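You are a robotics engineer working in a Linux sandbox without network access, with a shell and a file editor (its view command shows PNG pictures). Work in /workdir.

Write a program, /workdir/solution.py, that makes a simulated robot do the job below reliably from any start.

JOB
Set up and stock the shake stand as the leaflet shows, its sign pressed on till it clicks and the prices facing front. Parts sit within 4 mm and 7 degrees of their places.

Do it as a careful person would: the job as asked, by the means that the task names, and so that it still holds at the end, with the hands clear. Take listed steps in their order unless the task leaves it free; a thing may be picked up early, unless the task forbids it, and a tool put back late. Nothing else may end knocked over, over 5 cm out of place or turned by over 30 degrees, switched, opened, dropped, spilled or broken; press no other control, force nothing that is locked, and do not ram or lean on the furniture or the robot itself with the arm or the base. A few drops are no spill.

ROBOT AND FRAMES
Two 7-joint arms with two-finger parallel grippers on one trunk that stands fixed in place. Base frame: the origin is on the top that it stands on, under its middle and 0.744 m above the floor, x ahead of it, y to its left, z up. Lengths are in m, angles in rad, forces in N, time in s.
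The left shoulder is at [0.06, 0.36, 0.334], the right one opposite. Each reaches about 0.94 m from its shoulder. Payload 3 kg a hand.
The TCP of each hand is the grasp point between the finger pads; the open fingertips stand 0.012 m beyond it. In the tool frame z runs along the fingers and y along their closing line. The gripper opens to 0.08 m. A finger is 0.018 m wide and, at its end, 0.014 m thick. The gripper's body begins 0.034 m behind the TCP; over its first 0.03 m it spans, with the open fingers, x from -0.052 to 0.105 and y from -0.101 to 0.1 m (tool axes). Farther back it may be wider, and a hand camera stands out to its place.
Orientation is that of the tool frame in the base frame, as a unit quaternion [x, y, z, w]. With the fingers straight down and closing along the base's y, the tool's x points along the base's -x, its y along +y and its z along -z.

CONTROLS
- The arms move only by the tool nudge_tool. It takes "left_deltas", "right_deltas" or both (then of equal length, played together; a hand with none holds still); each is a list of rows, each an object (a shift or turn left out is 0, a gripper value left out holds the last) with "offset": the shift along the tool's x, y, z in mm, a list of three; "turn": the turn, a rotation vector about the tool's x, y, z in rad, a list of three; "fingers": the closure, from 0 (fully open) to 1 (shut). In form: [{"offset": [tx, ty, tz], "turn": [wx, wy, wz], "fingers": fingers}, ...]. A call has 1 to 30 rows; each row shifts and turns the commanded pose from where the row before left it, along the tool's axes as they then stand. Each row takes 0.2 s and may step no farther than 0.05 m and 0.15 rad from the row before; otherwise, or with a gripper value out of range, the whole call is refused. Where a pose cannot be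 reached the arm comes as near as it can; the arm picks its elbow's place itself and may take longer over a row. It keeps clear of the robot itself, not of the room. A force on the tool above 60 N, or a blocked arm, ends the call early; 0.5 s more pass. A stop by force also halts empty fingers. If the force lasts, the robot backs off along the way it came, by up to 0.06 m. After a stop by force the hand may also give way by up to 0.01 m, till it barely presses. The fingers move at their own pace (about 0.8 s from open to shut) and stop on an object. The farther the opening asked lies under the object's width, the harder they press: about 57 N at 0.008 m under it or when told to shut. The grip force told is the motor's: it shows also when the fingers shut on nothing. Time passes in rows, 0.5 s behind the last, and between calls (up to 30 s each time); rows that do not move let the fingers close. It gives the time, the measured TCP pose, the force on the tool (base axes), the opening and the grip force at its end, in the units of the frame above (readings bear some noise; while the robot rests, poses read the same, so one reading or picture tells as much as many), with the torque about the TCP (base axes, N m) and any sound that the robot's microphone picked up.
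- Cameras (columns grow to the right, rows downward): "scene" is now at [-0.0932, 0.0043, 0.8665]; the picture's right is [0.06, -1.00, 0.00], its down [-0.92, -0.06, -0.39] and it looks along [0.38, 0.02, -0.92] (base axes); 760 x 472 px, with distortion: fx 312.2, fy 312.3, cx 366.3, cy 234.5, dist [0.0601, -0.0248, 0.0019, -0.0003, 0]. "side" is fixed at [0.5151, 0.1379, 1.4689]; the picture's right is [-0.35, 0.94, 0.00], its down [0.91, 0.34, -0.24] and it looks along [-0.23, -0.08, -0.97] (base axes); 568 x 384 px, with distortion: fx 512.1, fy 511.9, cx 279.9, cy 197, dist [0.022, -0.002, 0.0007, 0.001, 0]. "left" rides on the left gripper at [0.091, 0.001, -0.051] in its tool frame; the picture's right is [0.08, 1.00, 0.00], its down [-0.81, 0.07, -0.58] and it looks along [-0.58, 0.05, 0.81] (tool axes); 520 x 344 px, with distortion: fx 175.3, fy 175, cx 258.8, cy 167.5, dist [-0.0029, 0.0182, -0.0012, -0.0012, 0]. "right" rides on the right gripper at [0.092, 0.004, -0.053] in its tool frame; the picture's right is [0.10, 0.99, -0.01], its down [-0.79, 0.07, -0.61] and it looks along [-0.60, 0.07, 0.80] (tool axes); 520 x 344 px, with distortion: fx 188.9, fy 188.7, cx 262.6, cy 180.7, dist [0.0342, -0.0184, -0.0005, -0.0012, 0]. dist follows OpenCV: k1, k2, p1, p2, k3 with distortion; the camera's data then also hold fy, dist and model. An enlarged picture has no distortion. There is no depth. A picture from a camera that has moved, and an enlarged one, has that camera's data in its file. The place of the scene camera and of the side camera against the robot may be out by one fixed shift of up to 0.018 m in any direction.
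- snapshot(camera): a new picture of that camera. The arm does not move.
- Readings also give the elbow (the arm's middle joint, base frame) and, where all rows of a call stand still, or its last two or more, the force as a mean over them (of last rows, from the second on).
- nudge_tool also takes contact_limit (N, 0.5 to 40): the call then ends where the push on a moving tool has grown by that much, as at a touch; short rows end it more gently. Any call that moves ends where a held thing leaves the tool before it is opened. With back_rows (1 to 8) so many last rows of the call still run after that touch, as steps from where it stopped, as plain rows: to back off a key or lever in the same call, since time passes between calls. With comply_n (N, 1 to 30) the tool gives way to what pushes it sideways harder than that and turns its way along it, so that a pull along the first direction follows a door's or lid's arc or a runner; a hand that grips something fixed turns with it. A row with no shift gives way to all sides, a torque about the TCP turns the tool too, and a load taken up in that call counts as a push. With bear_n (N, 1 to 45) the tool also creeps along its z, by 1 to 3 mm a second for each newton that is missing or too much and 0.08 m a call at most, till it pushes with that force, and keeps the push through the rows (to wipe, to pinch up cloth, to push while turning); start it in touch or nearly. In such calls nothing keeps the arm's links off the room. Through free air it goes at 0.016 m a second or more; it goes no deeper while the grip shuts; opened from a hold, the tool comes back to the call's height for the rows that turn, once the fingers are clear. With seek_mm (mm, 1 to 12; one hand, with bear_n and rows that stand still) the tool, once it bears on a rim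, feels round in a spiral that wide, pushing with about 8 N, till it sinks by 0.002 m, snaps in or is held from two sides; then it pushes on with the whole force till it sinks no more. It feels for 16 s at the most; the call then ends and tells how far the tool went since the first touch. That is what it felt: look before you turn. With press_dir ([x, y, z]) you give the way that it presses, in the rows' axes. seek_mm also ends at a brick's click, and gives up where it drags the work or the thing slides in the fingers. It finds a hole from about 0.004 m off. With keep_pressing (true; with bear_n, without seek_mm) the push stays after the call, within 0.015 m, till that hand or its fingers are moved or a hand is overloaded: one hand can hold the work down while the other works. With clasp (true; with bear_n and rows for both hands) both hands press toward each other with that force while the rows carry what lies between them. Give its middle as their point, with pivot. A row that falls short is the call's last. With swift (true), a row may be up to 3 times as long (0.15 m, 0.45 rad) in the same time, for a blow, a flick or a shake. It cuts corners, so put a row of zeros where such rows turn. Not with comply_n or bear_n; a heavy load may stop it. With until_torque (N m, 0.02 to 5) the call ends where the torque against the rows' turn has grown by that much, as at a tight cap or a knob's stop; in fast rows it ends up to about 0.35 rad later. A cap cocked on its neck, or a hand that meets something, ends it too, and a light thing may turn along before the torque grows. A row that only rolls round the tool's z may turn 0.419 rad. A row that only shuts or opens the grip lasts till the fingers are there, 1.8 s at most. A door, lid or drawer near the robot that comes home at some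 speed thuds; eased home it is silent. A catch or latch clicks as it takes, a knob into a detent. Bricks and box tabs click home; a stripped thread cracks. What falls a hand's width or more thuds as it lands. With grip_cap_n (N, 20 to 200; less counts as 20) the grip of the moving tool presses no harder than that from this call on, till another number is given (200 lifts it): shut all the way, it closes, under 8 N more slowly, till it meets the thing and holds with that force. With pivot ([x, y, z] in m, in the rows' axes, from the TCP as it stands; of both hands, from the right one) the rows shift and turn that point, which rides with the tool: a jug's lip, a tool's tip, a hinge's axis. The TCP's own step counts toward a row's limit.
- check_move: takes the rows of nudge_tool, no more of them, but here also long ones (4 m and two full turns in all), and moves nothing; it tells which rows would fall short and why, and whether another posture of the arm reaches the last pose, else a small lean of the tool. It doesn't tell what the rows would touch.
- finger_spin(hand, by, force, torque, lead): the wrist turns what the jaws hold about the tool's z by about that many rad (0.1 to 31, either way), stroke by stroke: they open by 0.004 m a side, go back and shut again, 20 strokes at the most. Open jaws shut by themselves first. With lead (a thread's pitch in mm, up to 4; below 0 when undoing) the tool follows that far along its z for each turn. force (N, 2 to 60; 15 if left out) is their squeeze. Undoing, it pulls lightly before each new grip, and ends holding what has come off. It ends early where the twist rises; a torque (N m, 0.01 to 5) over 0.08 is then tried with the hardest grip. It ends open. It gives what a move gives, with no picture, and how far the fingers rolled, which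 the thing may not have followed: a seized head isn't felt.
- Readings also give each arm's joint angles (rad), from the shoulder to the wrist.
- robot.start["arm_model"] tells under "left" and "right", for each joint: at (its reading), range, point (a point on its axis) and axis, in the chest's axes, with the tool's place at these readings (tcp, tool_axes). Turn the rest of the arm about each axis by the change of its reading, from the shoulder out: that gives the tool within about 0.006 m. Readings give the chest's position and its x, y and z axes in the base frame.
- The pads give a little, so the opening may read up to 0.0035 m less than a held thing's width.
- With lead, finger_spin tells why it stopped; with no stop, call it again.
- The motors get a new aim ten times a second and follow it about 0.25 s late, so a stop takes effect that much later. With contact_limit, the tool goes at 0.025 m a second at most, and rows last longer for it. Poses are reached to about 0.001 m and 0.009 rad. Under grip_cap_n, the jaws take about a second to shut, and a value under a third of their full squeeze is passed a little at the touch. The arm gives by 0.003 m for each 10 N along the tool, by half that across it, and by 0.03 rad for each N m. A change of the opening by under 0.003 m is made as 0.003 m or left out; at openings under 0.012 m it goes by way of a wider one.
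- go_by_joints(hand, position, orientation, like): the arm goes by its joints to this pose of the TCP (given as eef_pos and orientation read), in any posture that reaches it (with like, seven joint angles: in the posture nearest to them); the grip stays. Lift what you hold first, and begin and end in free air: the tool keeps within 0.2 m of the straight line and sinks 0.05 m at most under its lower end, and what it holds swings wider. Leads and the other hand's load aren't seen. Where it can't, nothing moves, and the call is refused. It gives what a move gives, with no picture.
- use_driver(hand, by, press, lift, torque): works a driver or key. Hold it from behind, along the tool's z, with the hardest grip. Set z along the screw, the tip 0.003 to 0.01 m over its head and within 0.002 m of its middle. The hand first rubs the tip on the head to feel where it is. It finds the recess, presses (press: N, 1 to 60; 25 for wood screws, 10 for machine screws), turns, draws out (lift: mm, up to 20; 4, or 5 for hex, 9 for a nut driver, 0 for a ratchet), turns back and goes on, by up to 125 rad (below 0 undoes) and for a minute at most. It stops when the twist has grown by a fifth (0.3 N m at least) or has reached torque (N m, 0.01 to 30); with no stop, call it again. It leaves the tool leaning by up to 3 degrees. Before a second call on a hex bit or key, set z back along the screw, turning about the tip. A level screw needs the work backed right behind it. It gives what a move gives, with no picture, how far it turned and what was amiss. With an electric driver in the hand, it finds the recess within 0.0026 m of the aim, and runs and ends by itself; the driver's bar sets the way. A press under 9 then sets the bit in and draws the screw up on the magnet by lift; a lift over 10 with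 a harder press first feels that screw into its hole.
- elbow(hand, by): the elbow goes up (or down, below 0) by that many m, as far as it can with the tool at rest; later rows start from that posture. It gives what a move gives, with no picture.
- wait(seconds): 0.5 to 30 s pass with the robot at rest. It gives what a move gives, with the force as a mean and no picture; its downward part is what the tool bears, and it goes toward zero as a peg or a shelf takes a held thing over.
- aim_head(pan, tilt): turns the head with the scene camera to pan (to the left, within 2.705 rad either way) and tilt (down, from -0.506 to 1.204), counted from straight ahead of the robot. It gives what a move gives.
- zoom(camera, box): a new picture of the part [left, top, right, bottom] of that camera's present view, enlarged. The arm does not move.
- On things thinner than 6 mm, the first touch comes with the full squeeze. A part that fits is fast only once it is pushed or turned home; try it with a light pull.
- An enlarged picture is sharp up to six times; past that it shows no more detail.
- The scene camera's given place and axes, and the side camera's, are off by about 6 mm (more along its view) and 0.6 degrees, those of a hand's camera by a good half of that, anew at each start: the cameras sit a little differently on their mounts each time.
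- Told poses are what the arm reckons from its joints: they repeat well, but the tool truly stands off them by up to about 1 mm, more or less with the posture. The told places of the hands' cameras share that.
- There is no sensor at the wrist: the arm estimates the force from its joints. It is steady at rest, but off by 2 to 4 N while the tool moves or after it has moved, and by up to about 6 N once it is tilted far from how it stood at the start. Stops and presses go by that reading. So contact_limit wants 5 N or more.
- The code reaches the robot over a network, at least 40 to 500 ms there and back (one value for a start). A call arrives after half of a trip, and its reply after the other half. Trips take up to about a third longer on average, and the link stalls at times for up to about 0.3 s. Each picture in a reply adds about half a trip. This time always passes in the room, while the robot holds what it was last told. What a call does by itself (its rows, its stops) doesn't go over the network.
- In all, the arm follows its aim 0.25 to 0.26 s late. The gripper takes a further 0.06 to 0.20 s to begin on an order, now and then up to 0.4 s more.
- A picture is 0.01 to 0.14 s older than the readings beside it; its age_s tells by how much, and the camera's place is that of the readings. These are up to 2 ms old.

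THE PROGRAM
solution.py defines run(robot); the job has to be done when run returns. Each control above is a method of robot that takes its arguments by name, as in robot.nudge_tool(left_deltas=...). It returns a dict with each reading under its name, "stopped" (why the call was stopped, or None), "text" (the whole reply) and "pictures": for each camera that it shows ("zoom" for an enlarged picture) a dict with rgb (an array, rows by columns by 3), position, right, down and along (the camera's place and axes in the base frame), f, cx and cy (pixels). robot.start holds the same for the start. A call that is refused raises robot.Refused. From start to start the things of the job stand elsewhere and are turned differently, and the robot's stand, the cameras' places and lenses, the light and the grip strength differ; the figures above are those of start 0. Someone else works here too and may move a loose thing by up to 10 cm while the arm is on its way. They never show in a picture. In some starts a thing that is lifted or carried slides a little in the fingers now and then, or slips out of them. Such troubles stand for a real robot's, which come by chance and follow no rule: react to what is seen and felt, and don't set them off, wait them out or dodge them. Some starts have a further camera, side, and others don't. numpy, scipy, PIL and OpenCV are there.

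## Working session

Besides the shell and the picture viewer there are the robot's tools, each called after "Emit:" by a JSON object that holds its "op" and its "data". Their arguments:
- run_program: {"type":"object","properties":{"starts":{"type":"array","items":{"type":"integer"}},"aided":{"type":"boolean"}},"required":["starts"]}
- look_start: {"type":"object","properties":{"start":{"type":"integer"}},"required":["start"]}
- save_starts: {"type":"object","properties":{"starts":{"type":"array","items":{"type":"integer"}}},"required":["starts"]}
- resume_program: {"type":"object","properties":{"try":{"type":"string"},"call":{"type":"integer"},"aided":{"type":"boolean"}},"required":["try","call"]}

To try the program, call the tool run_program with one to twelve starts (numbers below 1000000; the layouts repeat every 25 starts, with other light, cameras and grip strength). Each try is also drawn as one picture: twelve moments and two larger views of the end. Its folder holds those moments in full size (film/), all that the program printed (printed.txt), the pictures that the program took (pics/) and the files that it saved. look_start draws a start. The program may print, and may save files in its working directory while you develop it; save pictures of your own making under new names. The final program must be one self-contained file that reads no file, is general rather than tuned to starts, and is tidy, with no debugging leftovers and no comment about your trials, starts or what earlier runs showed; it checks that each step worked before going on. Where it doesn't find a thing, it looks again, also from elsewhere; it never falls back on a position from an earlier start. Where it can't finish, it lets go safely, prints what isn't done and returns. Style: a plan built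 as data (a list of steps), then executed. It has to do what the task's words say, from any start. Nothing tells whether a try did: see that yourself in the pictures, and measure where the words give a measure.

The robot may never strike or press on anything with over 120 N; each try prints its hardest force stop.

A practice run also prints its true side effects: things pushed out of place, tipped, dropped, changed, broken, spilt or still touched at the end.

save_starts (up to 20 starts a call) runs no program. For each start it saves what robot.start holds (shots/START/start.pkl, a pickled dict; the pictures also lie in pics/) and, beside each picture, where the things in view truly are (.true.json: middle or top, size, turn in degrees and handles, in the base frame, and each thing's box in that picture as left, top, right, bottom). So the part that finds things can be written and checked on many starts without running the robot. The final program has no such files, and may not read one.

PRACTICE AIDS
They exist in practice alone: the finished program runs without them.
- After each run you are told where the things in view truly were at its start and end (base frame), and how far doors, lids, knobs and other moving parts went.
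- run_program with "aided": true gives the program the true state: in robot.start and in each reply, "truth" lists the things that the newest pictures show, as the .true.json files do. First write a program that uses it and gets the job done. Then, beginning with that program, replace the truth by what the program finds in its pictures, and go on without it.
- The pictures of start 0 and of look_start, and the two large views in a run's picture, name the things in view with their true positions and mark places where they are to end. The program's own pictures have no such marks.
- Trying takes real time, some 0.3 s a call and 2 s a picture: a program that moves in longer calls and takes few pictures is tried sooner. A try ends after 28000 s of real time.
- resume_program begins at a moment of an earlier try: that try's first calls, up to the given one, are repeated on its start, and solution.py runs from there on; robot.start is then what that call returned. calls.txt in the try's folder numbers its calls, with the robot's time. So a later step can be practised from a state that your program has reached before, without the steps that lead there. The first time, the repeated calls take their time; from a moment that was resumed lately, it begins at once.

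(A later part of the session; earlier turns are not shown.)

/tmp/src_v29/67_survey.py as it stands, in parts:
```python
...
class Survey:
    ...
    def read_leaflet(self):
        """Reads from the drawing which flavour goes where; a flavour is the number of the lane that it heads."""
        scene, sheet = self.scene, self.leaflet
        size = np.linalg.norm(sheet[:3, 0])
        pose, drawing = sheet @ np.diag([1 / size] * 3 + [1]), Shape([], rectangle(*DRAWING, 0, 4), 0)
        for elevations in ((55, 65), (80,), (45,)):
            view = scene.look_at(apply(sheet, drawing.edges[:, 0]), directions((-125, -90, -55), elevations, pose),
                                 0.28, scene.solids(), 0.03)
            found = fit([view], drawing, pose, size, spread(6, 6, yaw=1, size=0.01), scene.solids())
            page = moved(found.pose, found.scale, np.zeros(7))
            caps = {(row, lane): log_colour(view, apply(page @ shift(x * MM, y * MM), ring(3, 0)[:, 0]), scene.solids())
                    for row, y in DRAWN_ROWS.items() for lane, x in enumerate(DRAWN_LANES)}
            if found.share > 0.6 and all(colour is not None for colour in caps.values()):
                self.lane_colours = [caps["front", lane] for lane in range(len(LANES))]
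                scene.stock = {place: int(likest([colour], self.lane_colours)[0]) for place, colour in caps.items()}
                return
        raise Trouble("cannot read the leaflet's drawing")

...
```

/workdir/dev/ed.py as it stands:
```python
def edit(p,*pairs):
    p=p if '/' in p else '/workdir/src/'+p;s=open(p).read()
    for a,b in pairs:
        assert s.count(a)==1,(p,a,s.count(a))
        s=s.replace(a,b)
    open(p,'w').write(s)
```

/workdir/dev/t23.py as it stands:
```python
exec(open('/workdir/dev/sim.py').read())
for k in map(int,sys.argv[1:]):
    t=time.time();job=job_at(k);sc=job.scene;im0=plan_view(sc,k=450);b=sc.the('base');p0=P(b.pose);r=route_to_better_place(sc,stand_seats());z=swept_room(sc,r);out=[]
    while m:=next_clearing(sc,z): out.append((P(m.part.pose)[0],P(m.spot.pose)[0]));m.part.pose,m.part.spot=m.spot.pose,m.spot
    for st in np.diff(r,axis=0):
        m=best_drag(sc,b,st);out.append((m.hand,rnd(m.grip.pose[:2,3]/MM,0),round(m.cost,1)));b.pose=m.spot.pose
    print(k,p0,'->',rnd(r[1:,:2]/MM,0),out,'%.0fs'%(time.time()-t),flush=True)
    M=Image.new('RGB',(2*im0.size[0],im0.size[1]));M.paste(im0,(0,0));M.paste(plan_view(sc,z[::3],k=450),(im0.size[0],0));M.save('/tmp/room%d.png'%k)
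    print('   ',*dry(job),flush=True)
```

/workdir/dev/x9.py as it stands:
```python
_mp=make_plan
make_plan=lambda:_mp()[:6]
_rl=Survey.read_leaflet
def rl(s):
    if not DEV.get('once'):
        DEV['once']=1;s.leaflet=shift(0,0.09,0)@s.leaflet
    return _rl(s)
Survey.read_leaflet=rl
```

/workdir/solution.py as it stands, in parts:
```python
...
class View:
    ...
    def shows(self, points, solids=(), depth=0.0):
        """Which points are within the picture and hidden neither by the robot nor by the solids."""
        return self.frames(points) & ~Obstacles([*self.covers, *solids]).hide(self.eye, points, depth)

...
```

```bash
cd /workdir && awk '/=====.*read the leaflet/{on=1} on' runs/044_start402/log.txt | cut -c1-250 | head -20; grep -h "read_leaflet ->" runs/04[23]*/log.txt runs/03[5-8]*/log.txt | awk '{print $4}' | sort | uniq -c | tr '\n' ' '; grep -h "read_leaflet ->" runs/037_start302/log.txt; grep -n "DRAWING\|DRAWN\|SHEET" src/45_things.py
```

```text
[64|116|106] carry_out ===== read the leaflet
[70|127|117] read_leaflet -> 0.68 [[181.0, 186.0, 179.0], [186.0, 191.0, 185.0], [52.0, 55.0, 58.0]] [0, 0, 2, 0, 1, 2]
[70|127|117] carry_out ===== find the parts and the bottles
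[70|127|118] hunt -> rack [('0.73', 425.0, 438.0), ('0.57', 399.0, 472.0)]
[74|136|127] fit_support -> 18 0.81 ([424.0, 449.0, -10.0], -55) 0.994
[74|136|127] fit_support -> 18 0.71 ([432.0, 455.0, -10.0], 125) 0.995
[74|136|128] fit_support -> 18 0.72 ([432.0, 455.0, -10.0], 125) 0.995
[74|136|128] fit_support -> 18 0.85 ([424.0, 449.0, -10.0], -55) 0.995
[74|136|128]   measure panel [18] True 1.00/1.00 moved [0.1, 0.0, 0.3] [3.2, -0.0, -0.1] TRUE [0.6, -0.7, 0.9] yaw -0.4 tilt 3
[74|136|128] locate -> LOCATE rack True ([424.0, 449.0, -10.0], -55)
[74|136|129] hunt -> bottle [('0.71', 439.0, -30.0), ('0.69', 238.0, -77.0), ('0.66', 464.0, -108.0), ('0.63', 354.0, -215.0), ('0.56', 232.0, -256.0), ('0.52', 205.0, 230.0), ('0.37', 648.0, -546.0), ('0.36', 651.0, -546.0)]
[74|136|130] name_flavours -> (0, ([240.0, -74.0, -11.0], 0), [0.36, -0.28, 0.11]) (0, ([432.0, -30.0, -11.0], 0), [0.33, 0.19, -1.01]) (1, ([230.0, -258.0, -11.0], 0), [0.39, -0.23, 0.17]) (0, ([354.0, -214.0, -11.0], 0), [0.4, 0.26, -0.6]) (2, ([46
[74|136|130] carry_out ===== read the price tickets
[79|148|140]   measure ticket [20] True 1.00/1.00 moved [0.8, -0.8, -0.1] [-0.0, 0.0, 0.6] TRUE [-0.5, 0.0, 0.8] yaw -1.0 tilt 0
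[79|148|140] face_of -> 0.318 0.155
[79|148|140] read_ticket -> [4.1642456 4.02784   2.6815903] 126 [125.0]
[80|148|141]   measure ticket [21] True 1.00/1.00 moved [0.7, -1.1, -0.1] [0.0, -0.0, 0.0] TRUE [-0.1, 0.0, 0.7] yaw -0.5 tilt 0
[80|148|141] face_of -> 0.328 0.199
[80|148|141] read_ticket -> [3.9170008 3.7970111 3.3368173] 125 [125.0]
[81|148|141]   measure ticket [22] True 0.81/0.68 moved [0.2, -0.2, -0.1] [-0.0, 0.0, -0.5] TRUE [0.5, -1.3, 0.7] yaw 0.1 tilt 0
      3 0.96       8 0.97      10 0.99      36 1.00 [66|109|104] read_leaflet -> 0.99 [[54.0, 39.0, 32.0], [104.0, 53.0, 66.0], [110.0, 94.0, 29.0]] [0, 1, 2, 0, 1, 2]
19:SHEET = shift(0, -0.0975, 0.006) @ turn(x=np.radians(60))
20:DRAWING = ((60, 142), (11, 79.5))
21:DRAWN_LANES = (75.5, 100.7, 126)
22:DRAWN_ROWS = {"back": 56.5, "front": 35}
89:    "leaflet": Shape([box((-210, 210), (0, 297), (-150, -0.5)).placed(SHEET)],
90:                     apply(SHEET, np.concatenate([rectangle((-210, 210), (0, 297), 0, 20), rectangle(*DRAWING, 0)])),
```

```bash
cd /workdir && python - <<'E'
exec(open('/workdir/dev/ed.py').read())
edit('67_survey.py',('''if found.share > 0.6 and all(colour is not None for colour in caps''','''if found.share > 0.85 and all(colour is not None for colour in caps'''))
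E
./mk dev/x9.py; grep -h "read_leaflet ->" runs/0[0-3]*/log.txt | awk '{print $4}' | sort | uniq -c | tr '\n' ' '
```

```text
      6 0.96      10 0.97      17 0.99      52 1.00 
```

Emit:
{"op": "run_program", "data": {"starts": [402], "aided": true}}

```text
start 402: the program ran to its end; ended at 208 s after 116 calls; force stops 0; side effects: none; picture: runs/045_start402/film.png
truly, at the start (base frame, m): stand base middle [0.374, 0.146, 0.014], turned -8.0 degrees; punched back panel middle [0.465, 0.477, 0.071], turned -55.0 degrees; lane divider middle [0.346, 0.558, 0.025], turned 125.0 degrees; lane divider middle [0.502, 0.338, 0.025], turned 125.0 degrees; price ticket middle [0.379, 0.416, 0.017], turned 125.0 degrees; shake bottle middle [0.202, 0.236, 0.052], turned -97.0 degrees; shake bottle middle [0.464, -0.112, 0.052], turned -81.0 degrees; price ticket middle [0.422, 0.355, 0.017], turned 125.0 degrees; shake bottle middle [0.24, -0.074, 0.052], turned -119.0 degrees; shake bottle middle [0.231, -0.258, 0.052], turned -136.0 degrees; price ticket middle [0.336, 0.477, 0.017], turned 125.0 degrees; shake bottle middle [0.354, -0.214, 0.052], turned -113.0 degrees; shake bottle middle [0.432, -0.031, 0.052], turned 145.0 degrees; header sign middle [0.428, 0.451, 0.025], turned 125.0 degrees; stand leaflet middle [0.649, -0.168, 0.122], turned -89.0 degrees; slotted block middle [0.424, 0.448, -0.001], turned -55.0 degrees
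truly, at the end (base frame, m): stand base middle [0.374, 0.146, 0.014], turned -8.0 degrees; punched back panel middle [0.465, 0.477, 0.071], turned -55.0 degrees; lane divider middle [0.346, 0.558, 0.025], turned 125.0 degrees; lane divider middle [0.502, 0.338, 0.025], turned 125.0 degrees; price ticket middle [0.379, 0.416, 0.017], turned 125.0 degrees; shake bottle middle [0.202, 0.236, 0.052], turned -97.0 degrees; shake bottle middle [0.464, -0.112, 0.052], turned -81.0 degrees; price ticket middle [0.422, 0.355, 0.017], turned 125.0 degrees; shake bottle middle [0.24, -0.074, 0.052], turned -119.0 degrees; shake bottle middle [0.231, -0.258, 0.052], turned -136.0 degrees; price ticket middle [0.336, 0.477, 0.017], turned 125.0 degrees; shake bottle middle [0.354, -0.214, 0.052], turned -113.0 degrees; shake bottle middle [0.432, -0.031, 0.052], turned 145.0 degrees; header sign middle [0.428, 0.451, 0.025], turned 125.0 degrees; slotted block middle [0.424, 0.448, -0.001], turned -55.0 degrees; calculator middle [0.613, 0.57, 0.0], turned -35.0 degrees
truly, parts that move: stapler arm turns from 0 (shut) to 9 (open) degrees: -0 at the start, -0 to -0 on the way, -0 at the end
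read the leaflet: cannot read the leaflet's drawing
The stand is set up and stocked.
VERDICT worst 295.5 back panel [42.2, 270.2, -7.6] -47 3 sign [0.5, -49.8, -138.6] -0 0 left divider [205.5, -128.6, -7.9] 43 0
```

```bash
cd /workdir && grep "read_leaflet ->" runs/045_start402/log.txt | cut -c1-200; head -3 src/10_geometry.py; python - <<'E'
s=open('/workdir/src/10_geometry.py').read()
if not s.startswith('"""'):
    open('/workdir/src/10_geometry.py','w').write('''"""Sets up and stocks the shake stand as its leaflet shows.

The hands' cameras find the things by fitting their shapes to the edges in the pictures. For each part a hand, a grip
and a free way are chosen; it is lowered into its seat by touch and then measured there. The plan is at the end of
the file: a list of steps, each of which is checked, and tried again after a new look if it did not work.
"""

'''+s)
E
cat src/*.py > solution.py && python -m py_compile solution.py && rm -rf __pycache__ && md5sum solution.py && grep -n "open(\|pickle\|truth" solution.py | head; cp -r src /tmp/src_v30; pkill -f t23.py
```

```text
[92|171|121] read_leaflet -> 1.00 [[70.0, 47.0, 37.0], [137.0, 62.0, 80.0], [141.0, 118.0, 27.0]] [0, 1, 2, 0, 1, 2]
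import itertools
from contextlib import suppress
from copy import copy, deepcopy
caf88640e7050ffbfdc74860427b617e  solution.py
```

Emit:
{"op": "run_program", "data": {"starts": [502,503,505,506,508,510,512,515,517,520,522,523], "aided": false}}

```text
start 502: the program ran to its end; ended at 770 s after 418 calls; force stops 0; side effects: none; picture: runs/046_start502/film.png
truly, at the start (base frame, m): stand base middle [0.374, 0.146, 0.014], turned -8.0 degrees; punched back panel middle [0.465, 0.477, 0.071], turned -55.0 degrees; lane divider middle [0.346, 0.558, 0.025], turned 125.0 degrees; lane divider middle [0.502, 0.338, 0.025], turned 125.0 degrees; price ticket middle [0.379, 0.416, 0.017], turned 125.0 degrees; shake bottle middle [0.202, 0.236, 0.052], turned -97.0 degrees; shake bottle middle [0.464, -0.112, 0.052], turned -81.0 degrees; price ticket middle [0.422, 0.355, 0.017], turned 125.0 degrees; shake bottle middle [0.24, -0.074, 0.052], turned -119.0 degrees; shake bottle middle [0.231, -0.258, 0.052], turned -136.0 degrees; price ticket middle [0.336, 0.477, 0.017], turned 125.0 degrees; shake bottle middle [0.354, -0.214, 0.052], turned -113.0 degrees; shake bottle middle [0.432, -0.031, 0.052], turned 145.0 degrees; header sign middle [0.428, 0.451, 0.025], turned 125.0 degrees; stand leaflet middle [0.649, -0.168, 0.122], turned -89.0 degrees; slotted block middle [0.424, 0.448, -0.001], turned -55.0 degrees
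truly, at the end (base frame, m): stand base middle [0.374, 0.146, 0.014], turned -8.0 degrees; punched back panel middle [0.385, 0.216, 0.079], turned -9.0 degrees; lane divider middle [0.404, 0.144, 0.033], turned -8.0 degrees; lane divider middle [0.345, 0.152, 0.033], turned -8.0 degrees; price ticket middle [0.304, 0.083, 0.025], turned -9.0 degrees; shake bottle middle [0.311, 0.132, 0.066], turned -105.0 degrees; shake bottle middle [0.32, 0.185, 0.066], turned -30.0 degrees; price ticket middle [0.363, 0.075, 0.025], turned -9.0 degrees; shake bottle middle [0.379, 0.176, 0.066], turned -37.0 degrees; shake bottle middle [0.371, 0.121, 0.066], turned 95.0 degrees; price ticket middle [0.423, 0.066, 0.025], turned -7.0 degrees; shake bottle middle [0.43, 0.114, 0.066], turned -91.0 degrees; shake bottle middle [0.439, 0.167, 0.066], turned -163.0 degrees; header sign middle [0.385, 0.216, 0.172], turned 172.0 degrees
truly, parts that move: stapler arm turns from 0 (shut) to 9 (open) degrees: -0 at the start, -0 to -0 on the way, -0 at the end
The stand is set up and stocked.

start 503: the program ran to its end; ended at 881 s after 473 calls; force stops 0; side effects: none; picture: runs/046_start503/film.png
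truly, at the start (base frame, m): stand base middle [0.4, 0.125, 0.015], turned 0.0 degrees; punched back panel middle [0.375, 0.404, 0.071], turned -87.0 degrees; lane divider middle [0.317, 0.535, 0.026], turned 93.0 degrees; lane divider middle [0.332, 0.268, 0.026], turned 93.0 degrees; price ticket middle [0.27, 0.398, 0.018], turned 93.0 degrees; shake bottle middle [0.398, -0.167, 0.053], turned 34.0 degrees; shake bottle middle [0.221, -0.007, 0.053], turned -12.0 degrees; price ticket middle [0.274, 0.324, 0.018], turned 93.0 degrees; shake bottle middle [0.099, -0.167, 0.053], turned 17.0 degrees; shake bottle middle [0.205, -0.259, 0.053], turned 100.0 degrees; price ticket middle [0.266, 0.472, 0.018], turned 93.0 degrees; shake bottle middle [0.314, -0.051, 0.053], turned 154.0 degrees; shake bottle middle [0.361, -0.289, 0.053], turned 79.0 degrees; header sign middle [0.329, 0.402, 0.026], turned 93.0 degrees; stand leaflet middle [0.628, -0.252, 0.135], turned -91.0 degrees
truly, at the end (base frame, m): stand base middle [0.37, 0.066, 0.015], turned 0.0 degrees; punched back panel middle [0.37, 0.136, 0.079], turned 180.0 degrees; lane divider middle [0.34, 0.069, 0.034], turned 0.0 degrees; lane divider middle [0.4, 0.069, 0.034], turned 0.0 degrees; price ticket middle [0.31, -0.004, 0.026], turned 0.0 degrees; shake bottle middle [0.312, 0.096, 0.066], turned 154.0 degrees; shake bottle middle [0.311, 0.042, 0.066], turned -42.0 degrees; price ticket middle [0.369, -0.005, 0.026], turned -1.0 degrees; shake bottle middle [0.371, 0.095, 0.066], turned -103.0 degrees; shake bottle middle [0.37, 0.042, 0.066], turned 9.0 degrees; price ticket middle [0.43, -0.005, 0.026], turned 0.0 degrees; shake bottle middle [0.429, 0.043, 0.066], turned -177.0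 degrees; shake bottle middle [0.43, 0.094, 0.066], turned -131.0 degrees; header sign middle [0.37, 0.136, 0.172], turned -180.0 degrees; yellow-collared spray head middle [0.36, 0.813, 0.09], turned -92.0 degrees; purple-collared spray head middle [0.43, 0.81, 0.09], turned -92.0 degrees
The stand is set up and stocked.

start 505: the program ran to its end; ended at 807 s after 448 calls; force stops 0; side effects: none; picture: runs/046_start505/film.png
truly, at the start (base frame, m): stand base middle [0.392, -0.178, 0.02], turned 106.0 degrees; punched back panel middle [0.503, 0.143, 0.073], turned -70.0 degrees; lane divider middle [0.416, 0.244, 0.03], turned 110.0 degrees; lane divider middle [0.502, 0.01, 0.03], turned 110.0 degrees; price ticket middle [0.411, 0.109, 0.023], turned 110.0 degrees; shake bottle middle [0.248, -0.358, 0.055], turned 93.0 degrees; shake bottle middle [0.172, -0.616, 0.055], turned -103.0 degrees; price ticket middle [0.435, 0.044, 0.023], turned 110.0 degrees; shake bottle middle [0.293, -0.434, 0.055], turned -85.0 degrees; shake bottle middle [0.347, -0.507, 0.055], turned 24.0 degrees; price ticket middle [0.387, 0.174, 0.023], turned 110.0 degrees; shake bottle middle [0.378, -0.662, 0.055], turned 5.0 degrees; shake bottle middle [0.421, -0.383, 0.055], turned 109.0 degrees; header sign middle [0.463, 0.129, 0.03], turned 110.0 degrees; slotted block middle [0.459, 0.127, 0.006], turned -70.0 degrees; stand leaflet middle [0.63, -0.555, 0.14], turned -90.0 degrees
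truly, at the end (base frame, m): stand base middle [0.392, -0.178, 0.02], turned 106.0 degrees; punched back panel middle [0.329, -0.196, 0.08], turned -74.0 degrees; lane divider middle [0.382, -0.152, 0.038], turned 106.0 degrees; lane divider middle [0.397, -0.205, 0.038], turned 106.0 degrees; price ticket middle [0.471, -0.214, 0.03], turned 106.0 degrees; shake bottle middle [0.428, -0.225, 0.068], turned 72.0 degrees; shake bottle middle [0.381, -0.238, 0.068], turned -58.0 degrees; price ticket middle [0.457, -0.16, 0.03], turned 105.0 degrees; shake bottle middle [0.414, -0.17, 0.068], turned -40.0 degrees; shake bottle middle [0.366, -0.184, 0.068], turned 42.0 degrees; price ticket middle [0.441, -0.106, 0.03], turned 106.0 degrees; shake bottle middle [0.398, -0.118, 0.068], turned 110.0 degrees; shake bottle middle [0.35, -0.131, 0.068], turned -175.0 degrees; header sign middle [0.329, -0.196, 0.167], turned 106.0 degrees; yellow trigger middle [0.324, 0.548, 0.144], turned to -0.0 degrees (shut 0.0, open 20.0); yellow-collared spray head middle [0.324, 0.52, 0.097], turned -90.0 degrees
truly, parts that move: yellow trigger turns from 0 (shut) to 20 (open) degrees: -0 at the start, -0 to -0 on the way, -0 at the end; blue trigger turns from 0 (shut) to 20 (open) degrees: -0 at the start, -0 to -0 on the way, -0 at the end; stapler arm turns from 0 (shut) to 9 (open) degrees: -0 at the start, -0 to -0 on the way, -0 at the end
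The stand is set up and stocked.

start 506: the program ran to its end; ended at 1288 s after 638 calls; force stops 0; side effects: none; picture: runs/046_start506/film.png
truly, at the start (base frame, m): stand base middle [0.385, 0.128, 0.016], turned 139.0 degrees; punched back panel middle [0.443, 0.427, 0.075], turned -120.0 degrees; lane divider middle [0.467, 0.573, 0.028], turned 60.0 degrees; lane divider middle [0.328, 0.333, 0.028], turned 60.0 degrees; price ticket middle [0.349, 0.482, 0.019], turned 60.0 degrees; shake bottle middle [0.367, -0.073, 0.055], turned -141.0 degrees; shake bottle middle [0.233, -0.083, 0.055], turned 93.0 degrees; price ticket middle [0.31, 0.415, 0.019], turned 60.0 degrees; shake bottle middle [0.425, -0.181, 0.055], turned 32.0 degrees; shake bottle middle [0.24, -0.205, 0.055], turned 83.0 degrees; price ticket middle [0.387, 0.548, 0.019], turned 60.0 degrees; shake bottle middle [0.352, -0.308, 0.055], turned -177.0 degrees; shake bottle middle [0.178, 0.121, 0.055], turned -164.0 degrees; header sign middle [0.402, 0.451, 0.028], turned 60.0 degrees; stand leaflet middle [0.598, -0.243, 0.119], turned -99.0 degrees; slotted block middle [0.398, 0.453, 0.001], turned -120.0 degrees
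truly, at the end (base frame, m): stand base middle [0.385, 0.128, 0.016], turned 139.0 degrees; punched back panel middle [0.337, 0.073, 0.083], turned 139.0 degrees; lane divider middle [0.36, 0.147, 0.036], turned -41.0 degrees; lane divider middle [0.407, 0.106, 0.036], turned 139.0 degrees; price ticket middle [0.48, 0.144, 0.028], turned 139.0 degrees; shake bottle middle [0.448, 0.106, 0.07], turned 76.0 degrees; shake bottle middle [0.412, 0.065, 0.07], turned 112.0 degrees; price ticket middle [0.434, 0.184, 0.028], turned 138.0 degrees; shake bottle middle [0.366, 0.106, 0.07], turned 51.0 degrees; shake bottle middle [0.4, 0.147, 0.07], turned -133.0 degrees; price ticket middle [0.387, 0.226, 0.028], turned 139.0 degrees; shake bottle middle [0.318, 0.146, 0.07], turned 141.0 degrees; shake bottle middle [0.354, 0.187, 0.07], turned 155.0 degrees; header sign middle [0.337, 0.073, 0.18], turned -41.0 degrees; blue-collared spray head middle [0.55, 0.85, 0.091], turned -92.0 degrees
truly, parts that move: stapler arm turns from 0 (shut) to 9 (open) degrees: -0 at the start, -0 to -0 on the way, -0 at the end
put in the front left bottle: the left arm was stopped: stopped (left hand): the held thing left the tool; the commanded pose is now the measured one
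put in the front middle bottle: the left arm was stopped: stopped (left hand): the held thing left the tool; the commanded pose is now the measured one
The stand is set up and stocked.

start 508: the program ran to its end; ended at 1181 s after 542 calls; force stops 0; side effects: none; picture: runs/046_start508/film.png
truly, at the start (base frame, m): stand base middle [0.372, 0.087, 0.018], turned 111.0 degrees; punched back panel middle [0.322, 0.372, 0.073], turned -89.0 degrees; lane divider middle [0.271, 0.501, 0.029], turned 91.0 degrees; lane divider middle [0.274, 0.241, 0.029], turned 91.0 degrees; price ticket middle [0.22, 0.37, 0.021], turned 91.0 degrees; shake bottle middle [0.081, 0.077, 0.055], turned -60.0 degrees; shake bottle middle [0.216, -0.263, 0.055], turned -36.0 degrees; price ticket middle [0.221, 0.298, 0.021], turned -89.0 degrees; shake bottle middle [0.348, -0.151, 0.055], turned -172.0 degrees; shake bottle middle [0.319, -0.232, 0.055], turned -75.0 degrees; price ticket middle [0.219, 0.442, 0.021], turned 91.0 degrees; shake bottle middle [0.181, -0.121, 0.055], turned 11.0 degrees; shake bottle middle [0.198, 0.155, 0.055], turned 76.0 degrees; header sign middle [0.278, 0.371, 0.029], turned 91.0 degrees; stand leaflet middle [0.629, -0.128, 0.134], turned -84.0 degrees
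truly, at the end (base frame, m): stand base middle [0.372, 0.087, 0.018], turned 111.0 degrees; punched back panel middle [0.308, 0.064, 0.081], turned -69.0 degrees; lane divider middle [0.38, 0.059, 0.036], turned 111.0 degrees; lane divider middle [0.36, 0.114, 0.036], turned 111.0 degrees; price ticket middle [0.457, 0.057, 0.029], turned 110.0 degrees; shake bottle middle [0.415, 0.042, 0.068], turned -129.0 degrees; shake bottle middle [0.367, 0.024, 0.068], turned -75.0 degrees; price ticket middle [0.437, 0.111, 0.029], turned 111.0 degrees; shake bottle middle [0.346, 0.078, 0.068], turned 175.0 degrees; shake bottle middle [0.393, 0.096, 0.068], turned -24.0 degrees; price ticket middle [0.416, 0.166, 0.029], turned 111.0 degrees; shake bottle middle [0.324, 0.13, 0.068], turned 30.0 degrees; shake bottle middle [0.373, 0.149, 0.068], turned 127.0 degrees; header sign middle [0.308, 0.064, 0.171], turned -69.0 degrees; yellow trigger middle [0.224, 0.883, 0.141], turned to -0.0 degrees (shut 0.0, open 20.0)
truly, parts that move: stapler arm turns from 0 (shut) to 9 (open) degrees: -0 at the start, -0 to -0 on the way, -0 at the end; yellow trigger turns from 0 (shut) to 20 (open) degrees: -0 at the start, -0 to -0 on the way, -0 at the end
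put in the left ticket: the ticket cannot be set down as it is held
The stand is set up and stocked.

start 510: the program ran to its end; ended at 826 s after 438 calls; force stops 0; side effects: none; picture: runs/046_start510/film.png
truly, at the start (base frame, m): stand base middle [0.321, 0.131, 0.02], turned 97.0 degrees; punched back panel middle [0.338, 0.414, 0.078], turned -95.0 degrees; lane divider middle [0.299, 0.556, 0.031], turned 85.0 degrees; lane divider middle [0.273, 0.281, 0.031], turned 85.0 degrees; price ticket middle [0.23, 0.424, 0.023], turned 85.0 degrees; shake bottle middle [0.376, -0.053, 0.059], turned 16.0 degrees; shake bottle middle [0.242, -0.142, 0.059], turned 35.0 degrees; price ticket middle [0.223, 0.347, 0.023], turned 85.0 degrees; shake bottle middle [0.452, -0.352, 0.059], turned -126.0 degrees; shake bottle middle [0.175, -0.264, 0.059], turned 146.0 degrees; price ticket middle [0.237, 0.501, 0.023], turned 85.0 degrees; shake bottle middle [0.491, -0.147, 0.059], turned 155.0 degrees; shake bottle middle [0.273, -0.056, 0.059], turned 138.0 degrees; header sign middle [0.291, 0.418, 0.031], turned 85.0 degrees; stand leaflet middle [0.656, -0.22, 0.12], turned -86.0 degrees
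truly, at the end (base frame, m): stand base middle [0.321, 0.131, 0.02], turned 97.0 degrees; punched back panel middle [0.248, 0.121, 0.086], turned 98.0 degrees; lane divider middle [0.322, 0.1, 0.039], turned 98.0 degrees; lane divider middle [0.314, 0.16, 0.039], turned 98.0 degrees; price ticket middle [0.402, 0.078, 0.031], turned 96.0 degrees; shake bottle middle [0.298, 0.065, 0.073], turned -37.0 degrees; shake bottle middle [0.353, 0.071, 0.073], turned 72.0 degrees; price ticket middle [0.394, 0.139, 0.031], turned 97.0 degrees; shake bottle middle [0.288, 0.126, 0.073], turned 152.0 degrees; shake bottle middle [0.345, 0.133, 0.073], turned 124.0 degrees; price ticket middle [0.386, 0.202, 0.031], turned 98.0 degrees; shake bottle middle [0.337, 0.195, 0.073], turned -168.0 degrees; shake bottle middle [0.283, 0.188, 0.073], turned 175.0 degrees; header sign middle [0.248, 0.121, 0.183], turned 98.0 degrees; orange-collared spray head middle [0.404, 0.832, 0.094], turned -86.0 degrees; blue-collared spray head middle [0.474, 0.837, 0.094], turned -86.0 degrees
truly, parts that move: stapler arm turns from 0 (shut) to 9 (open) degrees: -0 at the start, -0 to -0 on the way, -0 at the end
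The stand is set up and stocked.

start 512: the program ran to its end; ended at 1357 s after 573 calls; force stops 0; side effects: none; picture: runs/046_start512/film.png
truly, at the start (base frame, m): stand base middle [0.161, 0.12, 0.022], turned -95.0 degrees; punched back panel middle [0.446, 0.28, 0.083], turned -93.0 degrees; lane divider middle [0.4, 0.426, 0.034], turned 87.0 degrees; lane divider middle [0.385, 0.14, 0.034], turned 87.0 degrees; price ticket middle [0.334, 0.286, 0.025], turned 87.0 degrees; shake bottle middle [0.304, -0.222, 0.063], turned -122.0 degrees; shake bottle middle [0.198, -0.186, 0.063], turned -119.0 degrees; price ticket middle [0.33, 0.206, 0.025], turned 87.0 degrees; shake bottle middle [0.479, -0.208, 0.063], turned 56.0 degrees; shake bottle middle [0.445, -0.018, 0.063], turned -24.0 degrees; price ticket middle [0.338, 0.365, 0.025], turned 87.0 degrees; shake bottle middle [0.246, -0.317, 0.063], turned -35.0 degrees; shake bottle middle [0.352, 0.032, 0.063], turned 138.0 degrees; header sign middle [0.398, 0.283, 0.034], turned 87.0 degrees; stand leaflet middle [0.63, -0.257, 0.123], turned -89.0 degrees; slotted block middle [0.392, 0.283, 0.006], turned -93.0 degrees
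truly, at the end (base frame, m): stand base middle [0.309, -0.004, 0.022], turned -96.0 degrees; punched back panel middle [0.385, -0.012, 0.091], turned -96.0 degrees; lane divider middle [0.309, -0.036, 0.042], turned 84.0 degrees; lane divider middle [0.316, 0.027, 0.042], turned 84.0 degrees; price ticket middle [0.239, 0.068, 0.034], turned -96.0 degrees; shake bottle middle [0.348, 0.055, 0.077], turned -38.0 degrees; shake bottle middle [0.289, 0.063, 0.077], turned 85.0 degrees; price ticket middle [0.234, 0.005, 0.034], turned -96.0 degrees; shake bottle middle [0.342, -0.008, 0.077], turned 140.0 degrees; shake bottle middle [0.283, -0.001, 0.077], turned -30.0 degrees; price ticket middle [0.226, -0.06, 0.034], turned -96.0 degrees; shake bottle middle [0.278, -0.065, 0.077], turned 108.0 degrees; shake bottle middle [0.335, -0.072, 0.077], turned -138.0 degrees; header sign middle [0.385, -0.012, 0.191], turned 84.0 degrees; yellow-collared spray head middle [0.28, 0.803, 0.096], turned -88.0 degrees; purple-collared spray head middle [0.35, 0.806, 0.096], turned -88.0 degrees
truly, parts that move: stapler arm turns from 0 (shut) to 9 (open) degrees: -0 at the start, -0 to -0 on the way, -0 at the end
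see that the hands can get at the base: the base did not come along
The stand is set up and stocked.

start 515: the program ran to its end; ended at 736 s after 416 calls; force stops 0; side effects: none; picture: runs/046_start515/film.png
truly, at the start (base frame, m): stand base middle [0.298, 0.063, 0.017], turned 121.0 degrees; punched back panel middle [0.473, 0.408, 0.071], turned -91.0 degrees; lane divider middle [0.426, 0.537, 0.027], turned 89.0 degrees; lane divider middle [0.422, 0.28, 0.027], turned 89.0 degrees; price ticket middle [0.372, 0.41, 0.02], turned 89.0 degrees; shake bottle middle [0.108, 0.01, 0.053], turned 10.0 degrees; shake bottle middle [0.387, -0.322, 0.053], turned 107.0 degrees; price ticket middle [0.37, 0.338, 0.02], turned 89.0 degrees; shake bottle middle [0.278, -0.293, 0.053], turned -29.0 degrees; shake bottle middle [0.338, -0.19, 0.053], turned 25.0 degrees; price ticket middle [0.373, 0.481, 0.02], turned 89.0 degrees; shake bottle middle [0.265, -0.103, 0.053], turned -130.0 degrees; shake bottle middle [0.433, -0.204, 0.053], turned 157.0 degrees; header sign middle [0.429, 0.409, 0.027], turned 89.0 degrees; stand leaflet middle [0.591, -0.279, 0.13], turned -93.0 degrees; slotted block middle [0.424, 0.409, 0.003], turned -91.0 degrees
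truly, at the end (base frame, m): stand base middle [0.298, 0.063, 0.017], turned 121.0 degrees; punched back panel middle [0.241, 0.027, 0.079], turned 122.0 degrees; lane divider middle [0.311, 0.036, 0.035], turned 121.0 degrees; lane divider middle [0.281, 0.085, 0.035], turned 121.0 degrees; price ticket middle [0.387, 0.049, 0.027], turned 121.0 degrees; shake bottle middle [0.349, 0.026, 0.066], turned 41.0 degrees; shake bottle middle [0.303, -0.001, 0.066], turned 108.0 degrees; price ticket middle [0.358, 0.098, 0.027], turned 121.0 degrees; shake bottle middle [0.318, 0.076, 0.066], turned -27.0 degrees; shake bottle middle [0.273, 0.047, 0.066], turned 26.0 degrees; price ticket middle [0.327, 0.148, 0.027], turned 121.0 degrees; shake bottle middle [0.288, 0.123, 0.066], turned -69.0 degrees; shake bottle middle [0.244, 0.096, 0.066], turned 159.0 degrees; header sign middle [0.241, 0.027, 0.169], turned -58.0 degrees; purple-collared spray head middle [0.4, 0.798, 0.093], turned -93.0 degrees; purple trigger middle [0.402, 0.826, 0.14], turned to -0.0 degrees (shut 0.0, open 20.0)
truly, parts that move: stapler arm turns from 0 (shut) to 9 (open) degrees: -0 at the start, -0 to -0 on the way, -0 at the end; purple trigger turns from 0 (shut) to 20 (open) degrees: -0 at the start, -0 to -0 on the way, -0 at the end
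The stand is set up and stocked.

start 517: the program ran to its end; ended at 1003 s after 454 calls; force stops 0; side effects: none; picture: runs/046_start517/film.png
truly, at the start (base frame, m): stand base middle [0.423, 0.079, 0.016], turned 88.0 degrees; punched back panel middle [0.398, 0.379, 0.077], turned -119.0 degrees; lane divider middle [0.421, 0.531, 0.028], turned 61.0 degrees; lane divider middle [0.281, 0.279, 0.028], turned 61.0 degrees; price ticket middle [0.3, 0.434, 0.019], turned 61.0 degrees; shake bottle middle [0.345, -0.24, 0.057], turned 9.0 degrees; shake bottle middle [0.103, 0.127, 0.057], turned 26.0 degrees; price ticket middle [0.261, 0.364, 0.019], turned 61.0 degrees; shake bottle middle [0.28, -0.09, 0.057], turned -156.0 degrees; shake bottle middle [0.231, -0.249, 0.057], turned -133.0 degrees; price ticket middle [0.339, 0.504, 0.019], turned 61.0 degrees; shake bottle middle [0.383, -0.092, 0.057], turned 154.0 degrees; shake bottle middle [0.183, -0.03, 0.057], turned -105.0 degrees; header sign middle [0.356, 0.403, 0.028], turned 61.0 degrees; stand leaflet middle [0.619, -0.192, 0.122], turned -93.0 degrees; slotted block middle [0.351, 0.405, 0.0], turned -119.0 degrees
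truly, at the end (base frame, m): stand base middle [0.335, 0.081, 0.016], turned 88.0 degrees; punched back panel middle [0.259, 0.084, 0.086], turned 88.0 degrees; lane divider middle [0.331, 0.049, 0.037], turned 87.0 degrees; lane divider middle [0.334, 0.113, 0.037], turned 88.0 degrees; price ticket middle [0.41, 0.013, 0.028], turned 88.0 degrees; shake bottle middle [0.358, 0.016, 0.072], turned 37.0 degrees; shake bottle middle [0.3, 0.018, 0.072], turned 24.0 degrees; price ticket middle [0.412, 0.077, 0.028], turned 88.0 degrees; shake bottle middle [0.302, 0.083, 0.072], turned -128.0 degrees; shake bottle middle [0.361, 0.079, 0.072], turned -135.0 degrees; price ticket middle [0.415, 0.143, 0.028], turned 88.0 degrees; shake bottle middle [0.306, 0.147, 0.072], turned 122.0 degrees; shake bottle middle [0.363, 0.144, 0.072], turned -107.0 degrees; header sign middle [0.259, 0.084, 0.186], turned 88.0 degrees; purple-collared spray head middle [0.42, 0.883, 0.09], turned -93.0 degrees; orange-collared spray head middle [0.49, 0.88, 0.09], turned -93.0 degrees
truly, parts that move: stapler arm turns from 0 (shut) to 9 (open) degrees: -0 at the start, -0 to -0 on the way, -0 at the end
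The stand is set up and stocked.

start 520: the program ran to its end; ended at 971 s after 455 calls; force stops 0; side effects: none; picture: runs/046_start520/film.png
truly, at the start (base frame, m): stand base middle [0.527, 0.075, 0.015], turned 96.0 degrees; punched back panel middle [0.331, 0.192, 0.072], turned -96.0 degrees; lane divider middle [0.295, 0.331, 0.026], turned 84.0 degrees; lane divider middle [0.265, 0.065, 0.026], turned 84.0 degrees; price ticket middle [0.226, 0.204, 0.018], turned 84.0 degrees; shake bottle middle [0.372, -0.306, 0.053], turned 81.0 degrees; shake bottle middle [0.284, -0.118, 0.053], turned -164.0 degrees; price ticket middle [0.218, 0.13, 0.018], turned 84.0 degrees; shake bottle middle [0.154, -0.23, 0.053], turned 141.0 degrees; shake bottle middle [0.425, -0.084, 0.053], turned 84.0 degrees; price ticket middle [0.234, 0.278, 0.018], turned 84.0 degrees; shake bottle middle [0.21, -0.323, 0.053], turned 64.0 degrees; shake bottle middle [0.147, -0.064, 0.053], turned 67.0 degrees; header sign middle [0.285, 0.197, 0.026], turned 84.0 degrees; stand leaflet middle [0.598, -0.356, 0.132], turned -91.0 degrees; calculator middle [0.654, 0.41, 0.001], turned -95.0 degrees
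truly, at the end (base frame, m): stand base middle [0.452, 0.09, 0.015], turned 96.0 degrees; punched back panel middle [0.381, 0.083, 0.08], turned -84.0 degrees; lane divider middle [0.453, 0.06, 0.034], turned 96.0 degrees; lane divider middle [0.446, 0.119, 0.034], turned -84.0 degrees; price ticket middle [0.529, 0.038, 0.026], turned 96.0 degrees; shake bottle middle [0.482, 0.033, 0.067], turned 118.0 degrees; shake bottle middle [0.427, 0.027, 0.067], turned -158.0 degrees; price ticket middle [0.523, 0.097, 0.026], turned 96.0 degrees; shake bottle middle [0.477, 0.092, 0.067], turned 117.0 degrees; shake bottle middle [0.423, 0.087, 0.067], turned 121.0 degrees; price ticket middle [0.517, 0.158, 0.026], turned 96.0 degrees; shake bottle middle [0.47, 0.152, 0.067], turned 70.0 degrees; shake bottle middle [0.415, 0.146, 0.067], turned 104.0 degrees; header sign middle [0.381, 0.083, 0.173], turned -84.0 degrees; yellow-collared spray head middle [0.334, 0.718, 0.091], turned -93.0 degrees; purple-collared spray head middle [0.404, 0.715, 0.091], turned -93.0 degrees
The stand is set up and stocked.

start 522: the program ran to its end; ended at 1110 s after 559 calls; force stops 0; side effects: none; picture: runs/046_start522/film.png
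truly, at the start (base frame, m): stand base middle [0.281, 0.116, 0.016], turned 176.0 degrees; punched back panel middle [0.452, 0.386, 0.07], turned -109.0 degrees; lane divider middle [0.449, 0.524, 0.026], turned 71.0 degrees; lane divider middle [0.363, 0.279, 0.026], turned 71.0 degrees; price ticket middle [0.356, 0.419, 0.019], turned 71.0 degrees; shake bottle middle [0.426, 0.031, 0.052], turned 40.0 degrees; shake bottle middle [0.297, -0.324, 0.052], turned 179.0 degrees; price ticket middle [0.332, 0.351, 0.019], turned 71.0 degrees; shake bottle middle [0.463, -0.12, 0.052], turned -116.0 degrees; shake bottle middle [0.373, -0.304, 0.052], turned 154.0 degrees; price ticket middle [0.38, 0.487, 0.019], turned 71.0 degrees; shake bottle middle [0.378, -0.153, 0.052], turned 7.0 degrees; shake bottle middle [0.213, -0.161, 0.052], turned -37.0 degrees; header sign middle [0.41, 0.4, 0.026], turned 71.0 degrees; stand leaflet middle [0.639, -0.26, 0.13], turned -93.0 degrees
truly, at the end (base frame, m): stand base middle [0.338, 0.116, 0.016], turned 176.0 degrees; punched back panel middle [0.332, 0.048, 0.078], turned 176.0 degrees; lane divider middle [0.367, 0.112, 0.034], turned -4.0 degrees; lane divider middle [0.309, 0.116, 0.034], turned 176.0 degrees; price ticket middle [0.402, 0.181, 0.026], turned 176.0 degrees; shake bottle middle [0.393, 0.083, 0.066], turned 62.0 degrees; shake bottle middle [0.398, 0.136, 0.066], turned -155.0 degrees; price ticket middle [0.344, 0.186, 0.026], turned 175.0 degrees; shake bottle middle [0.334, 0.087, 0.066], turned -60.0 degrees; shake bottle middle [0.341, 0.139, 0.066], turned 180.0 degrees; price ticket middle [0.285, 0.19, 0.026], turned 176.0 degrees; shake bottle middle [0.277, 0.09, 0.066], turned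 5.0 degrees; shake bottle middle [0.282, 0.144, 0.066], turned -101.0 degrees; header sign middle [0.332, 0.048, 0.169], turned -5.0 degrees; purple-collared spray head middle [0.452, 0.817, 0.092], turned -93.0 degrees; orange-collared spray head middle [0.522, 0.813, 0.092], turned -93.0 degrees
truly, parts that move: stapler arm turns from 0 (shut) to 9 (open) degrees: -0 at the start, -0 to -0 on the way, -0 at the end
put in the left divider: the divider slipped out of the fingers
The stand is set up and stocked.

start 523: the program ran to its end; ended at 939 s after 429 calls; force stops 0; side effects: none; picture: runs/046_start523/film.png
truly, at the start (base frame, m): stand base middle [0.472, -0.032, 0.017], turned -162.0 degrees; punched back panel middle [0.3, 0.248, 0.077], turned -88.0 degrees; lane divider middle [0.241, 0.388, 0.029], turned 92.0 degrees; lane divider middle [0.252, 0.104, 0.029], turned 92.0 degrees; price ticket middle [0.189, 0.243, 0.021], turned 92.0 degrees; shake bottle middle [0.44, -0.447, 0.057], turned 65.0 degrees; shake bottle middle [0.349, -0.21, 0.057], turned -27.0 degrees; price ticket middle [0.192, 0.165, 0.021], turned -88.0 degrees; shake bottle middle [0.403, -0.551, 0.057], turned 23.0 degrees; shake bottle middle [0.243, -0.327, 0.057], turned -98.0 degrees; price ticket middle [0.186, 0.322, 0.021], turned 92.0 degrees; shake bottle middle [0.211, -0.19, 0.057], turned -6.0 degrees; shake bottle middle [0.403, -0.357, 0.057], turned 117.0 degrees; header sign middle [0.252, 0.246, 0.029], turned 92.0 degrees; stand leaflet middle [0.666, -0.41, 0.128], turned -85.0 degrees
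truly, at the end (base frame, m): stand base middle [0.472, -0.032, 0.017], turned -162.0 degrees; punched back panel middle [0.494, -0.104, 0.086], turned -162.0 degrees; lane divider middle [0.443, -0.045, 0.037], turned -162.0 degrees; lane divider middle [0.503, -0.026, 0.037], turned 18.0 degrees; price ticket middle [0.51, 0.059, 0.029], turned -162.0 degrees; shake bottle middle [0.524, 0.011, 0.072], turned -97.0 degrees; shake bottle middle [0.542, -0.043, 0.072], turned -100.0 degrees; price ticket middle [0.449, 0.04, 0.029], turned -162.0 degrees; shake bottle middle [0.482, -0.063, 0.072], turned 101.0 degrees; shake bottle middle [0.465, -0.01, 0.072], turned 10.0 degrees; price ticket middle [0.388, 0.02, 0.029], turned -162.0 degrees; shake bottle middle [0.421, -0.081, 0.072], turned 41.0 degrees; shake bottle middle [0.403, -0.028, 0.072], turned 134.0 degrees; header sign middle [0.494, -0.104, 0.185], turned -162.0 degrees; yellow-collared spray head middle [0.248, 0.639, 0.091], turned -84.0 degrees; purple trigger middle [0.315, 0.675, 0.138], turned to -0.0 degrees (shut 0.0, open 20.0)
truly, parts that move: purple trigger turns from 0 (shut) to 20 (open) degrees: -0 at the start, -0 to -0 on the way, -0 at the end; blue trigger turns from 0 (shut) to 20 (open) degrees: -0 at the start, -0 to -0 on the way, -0 at the end
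The stand is set up and stocked.
```

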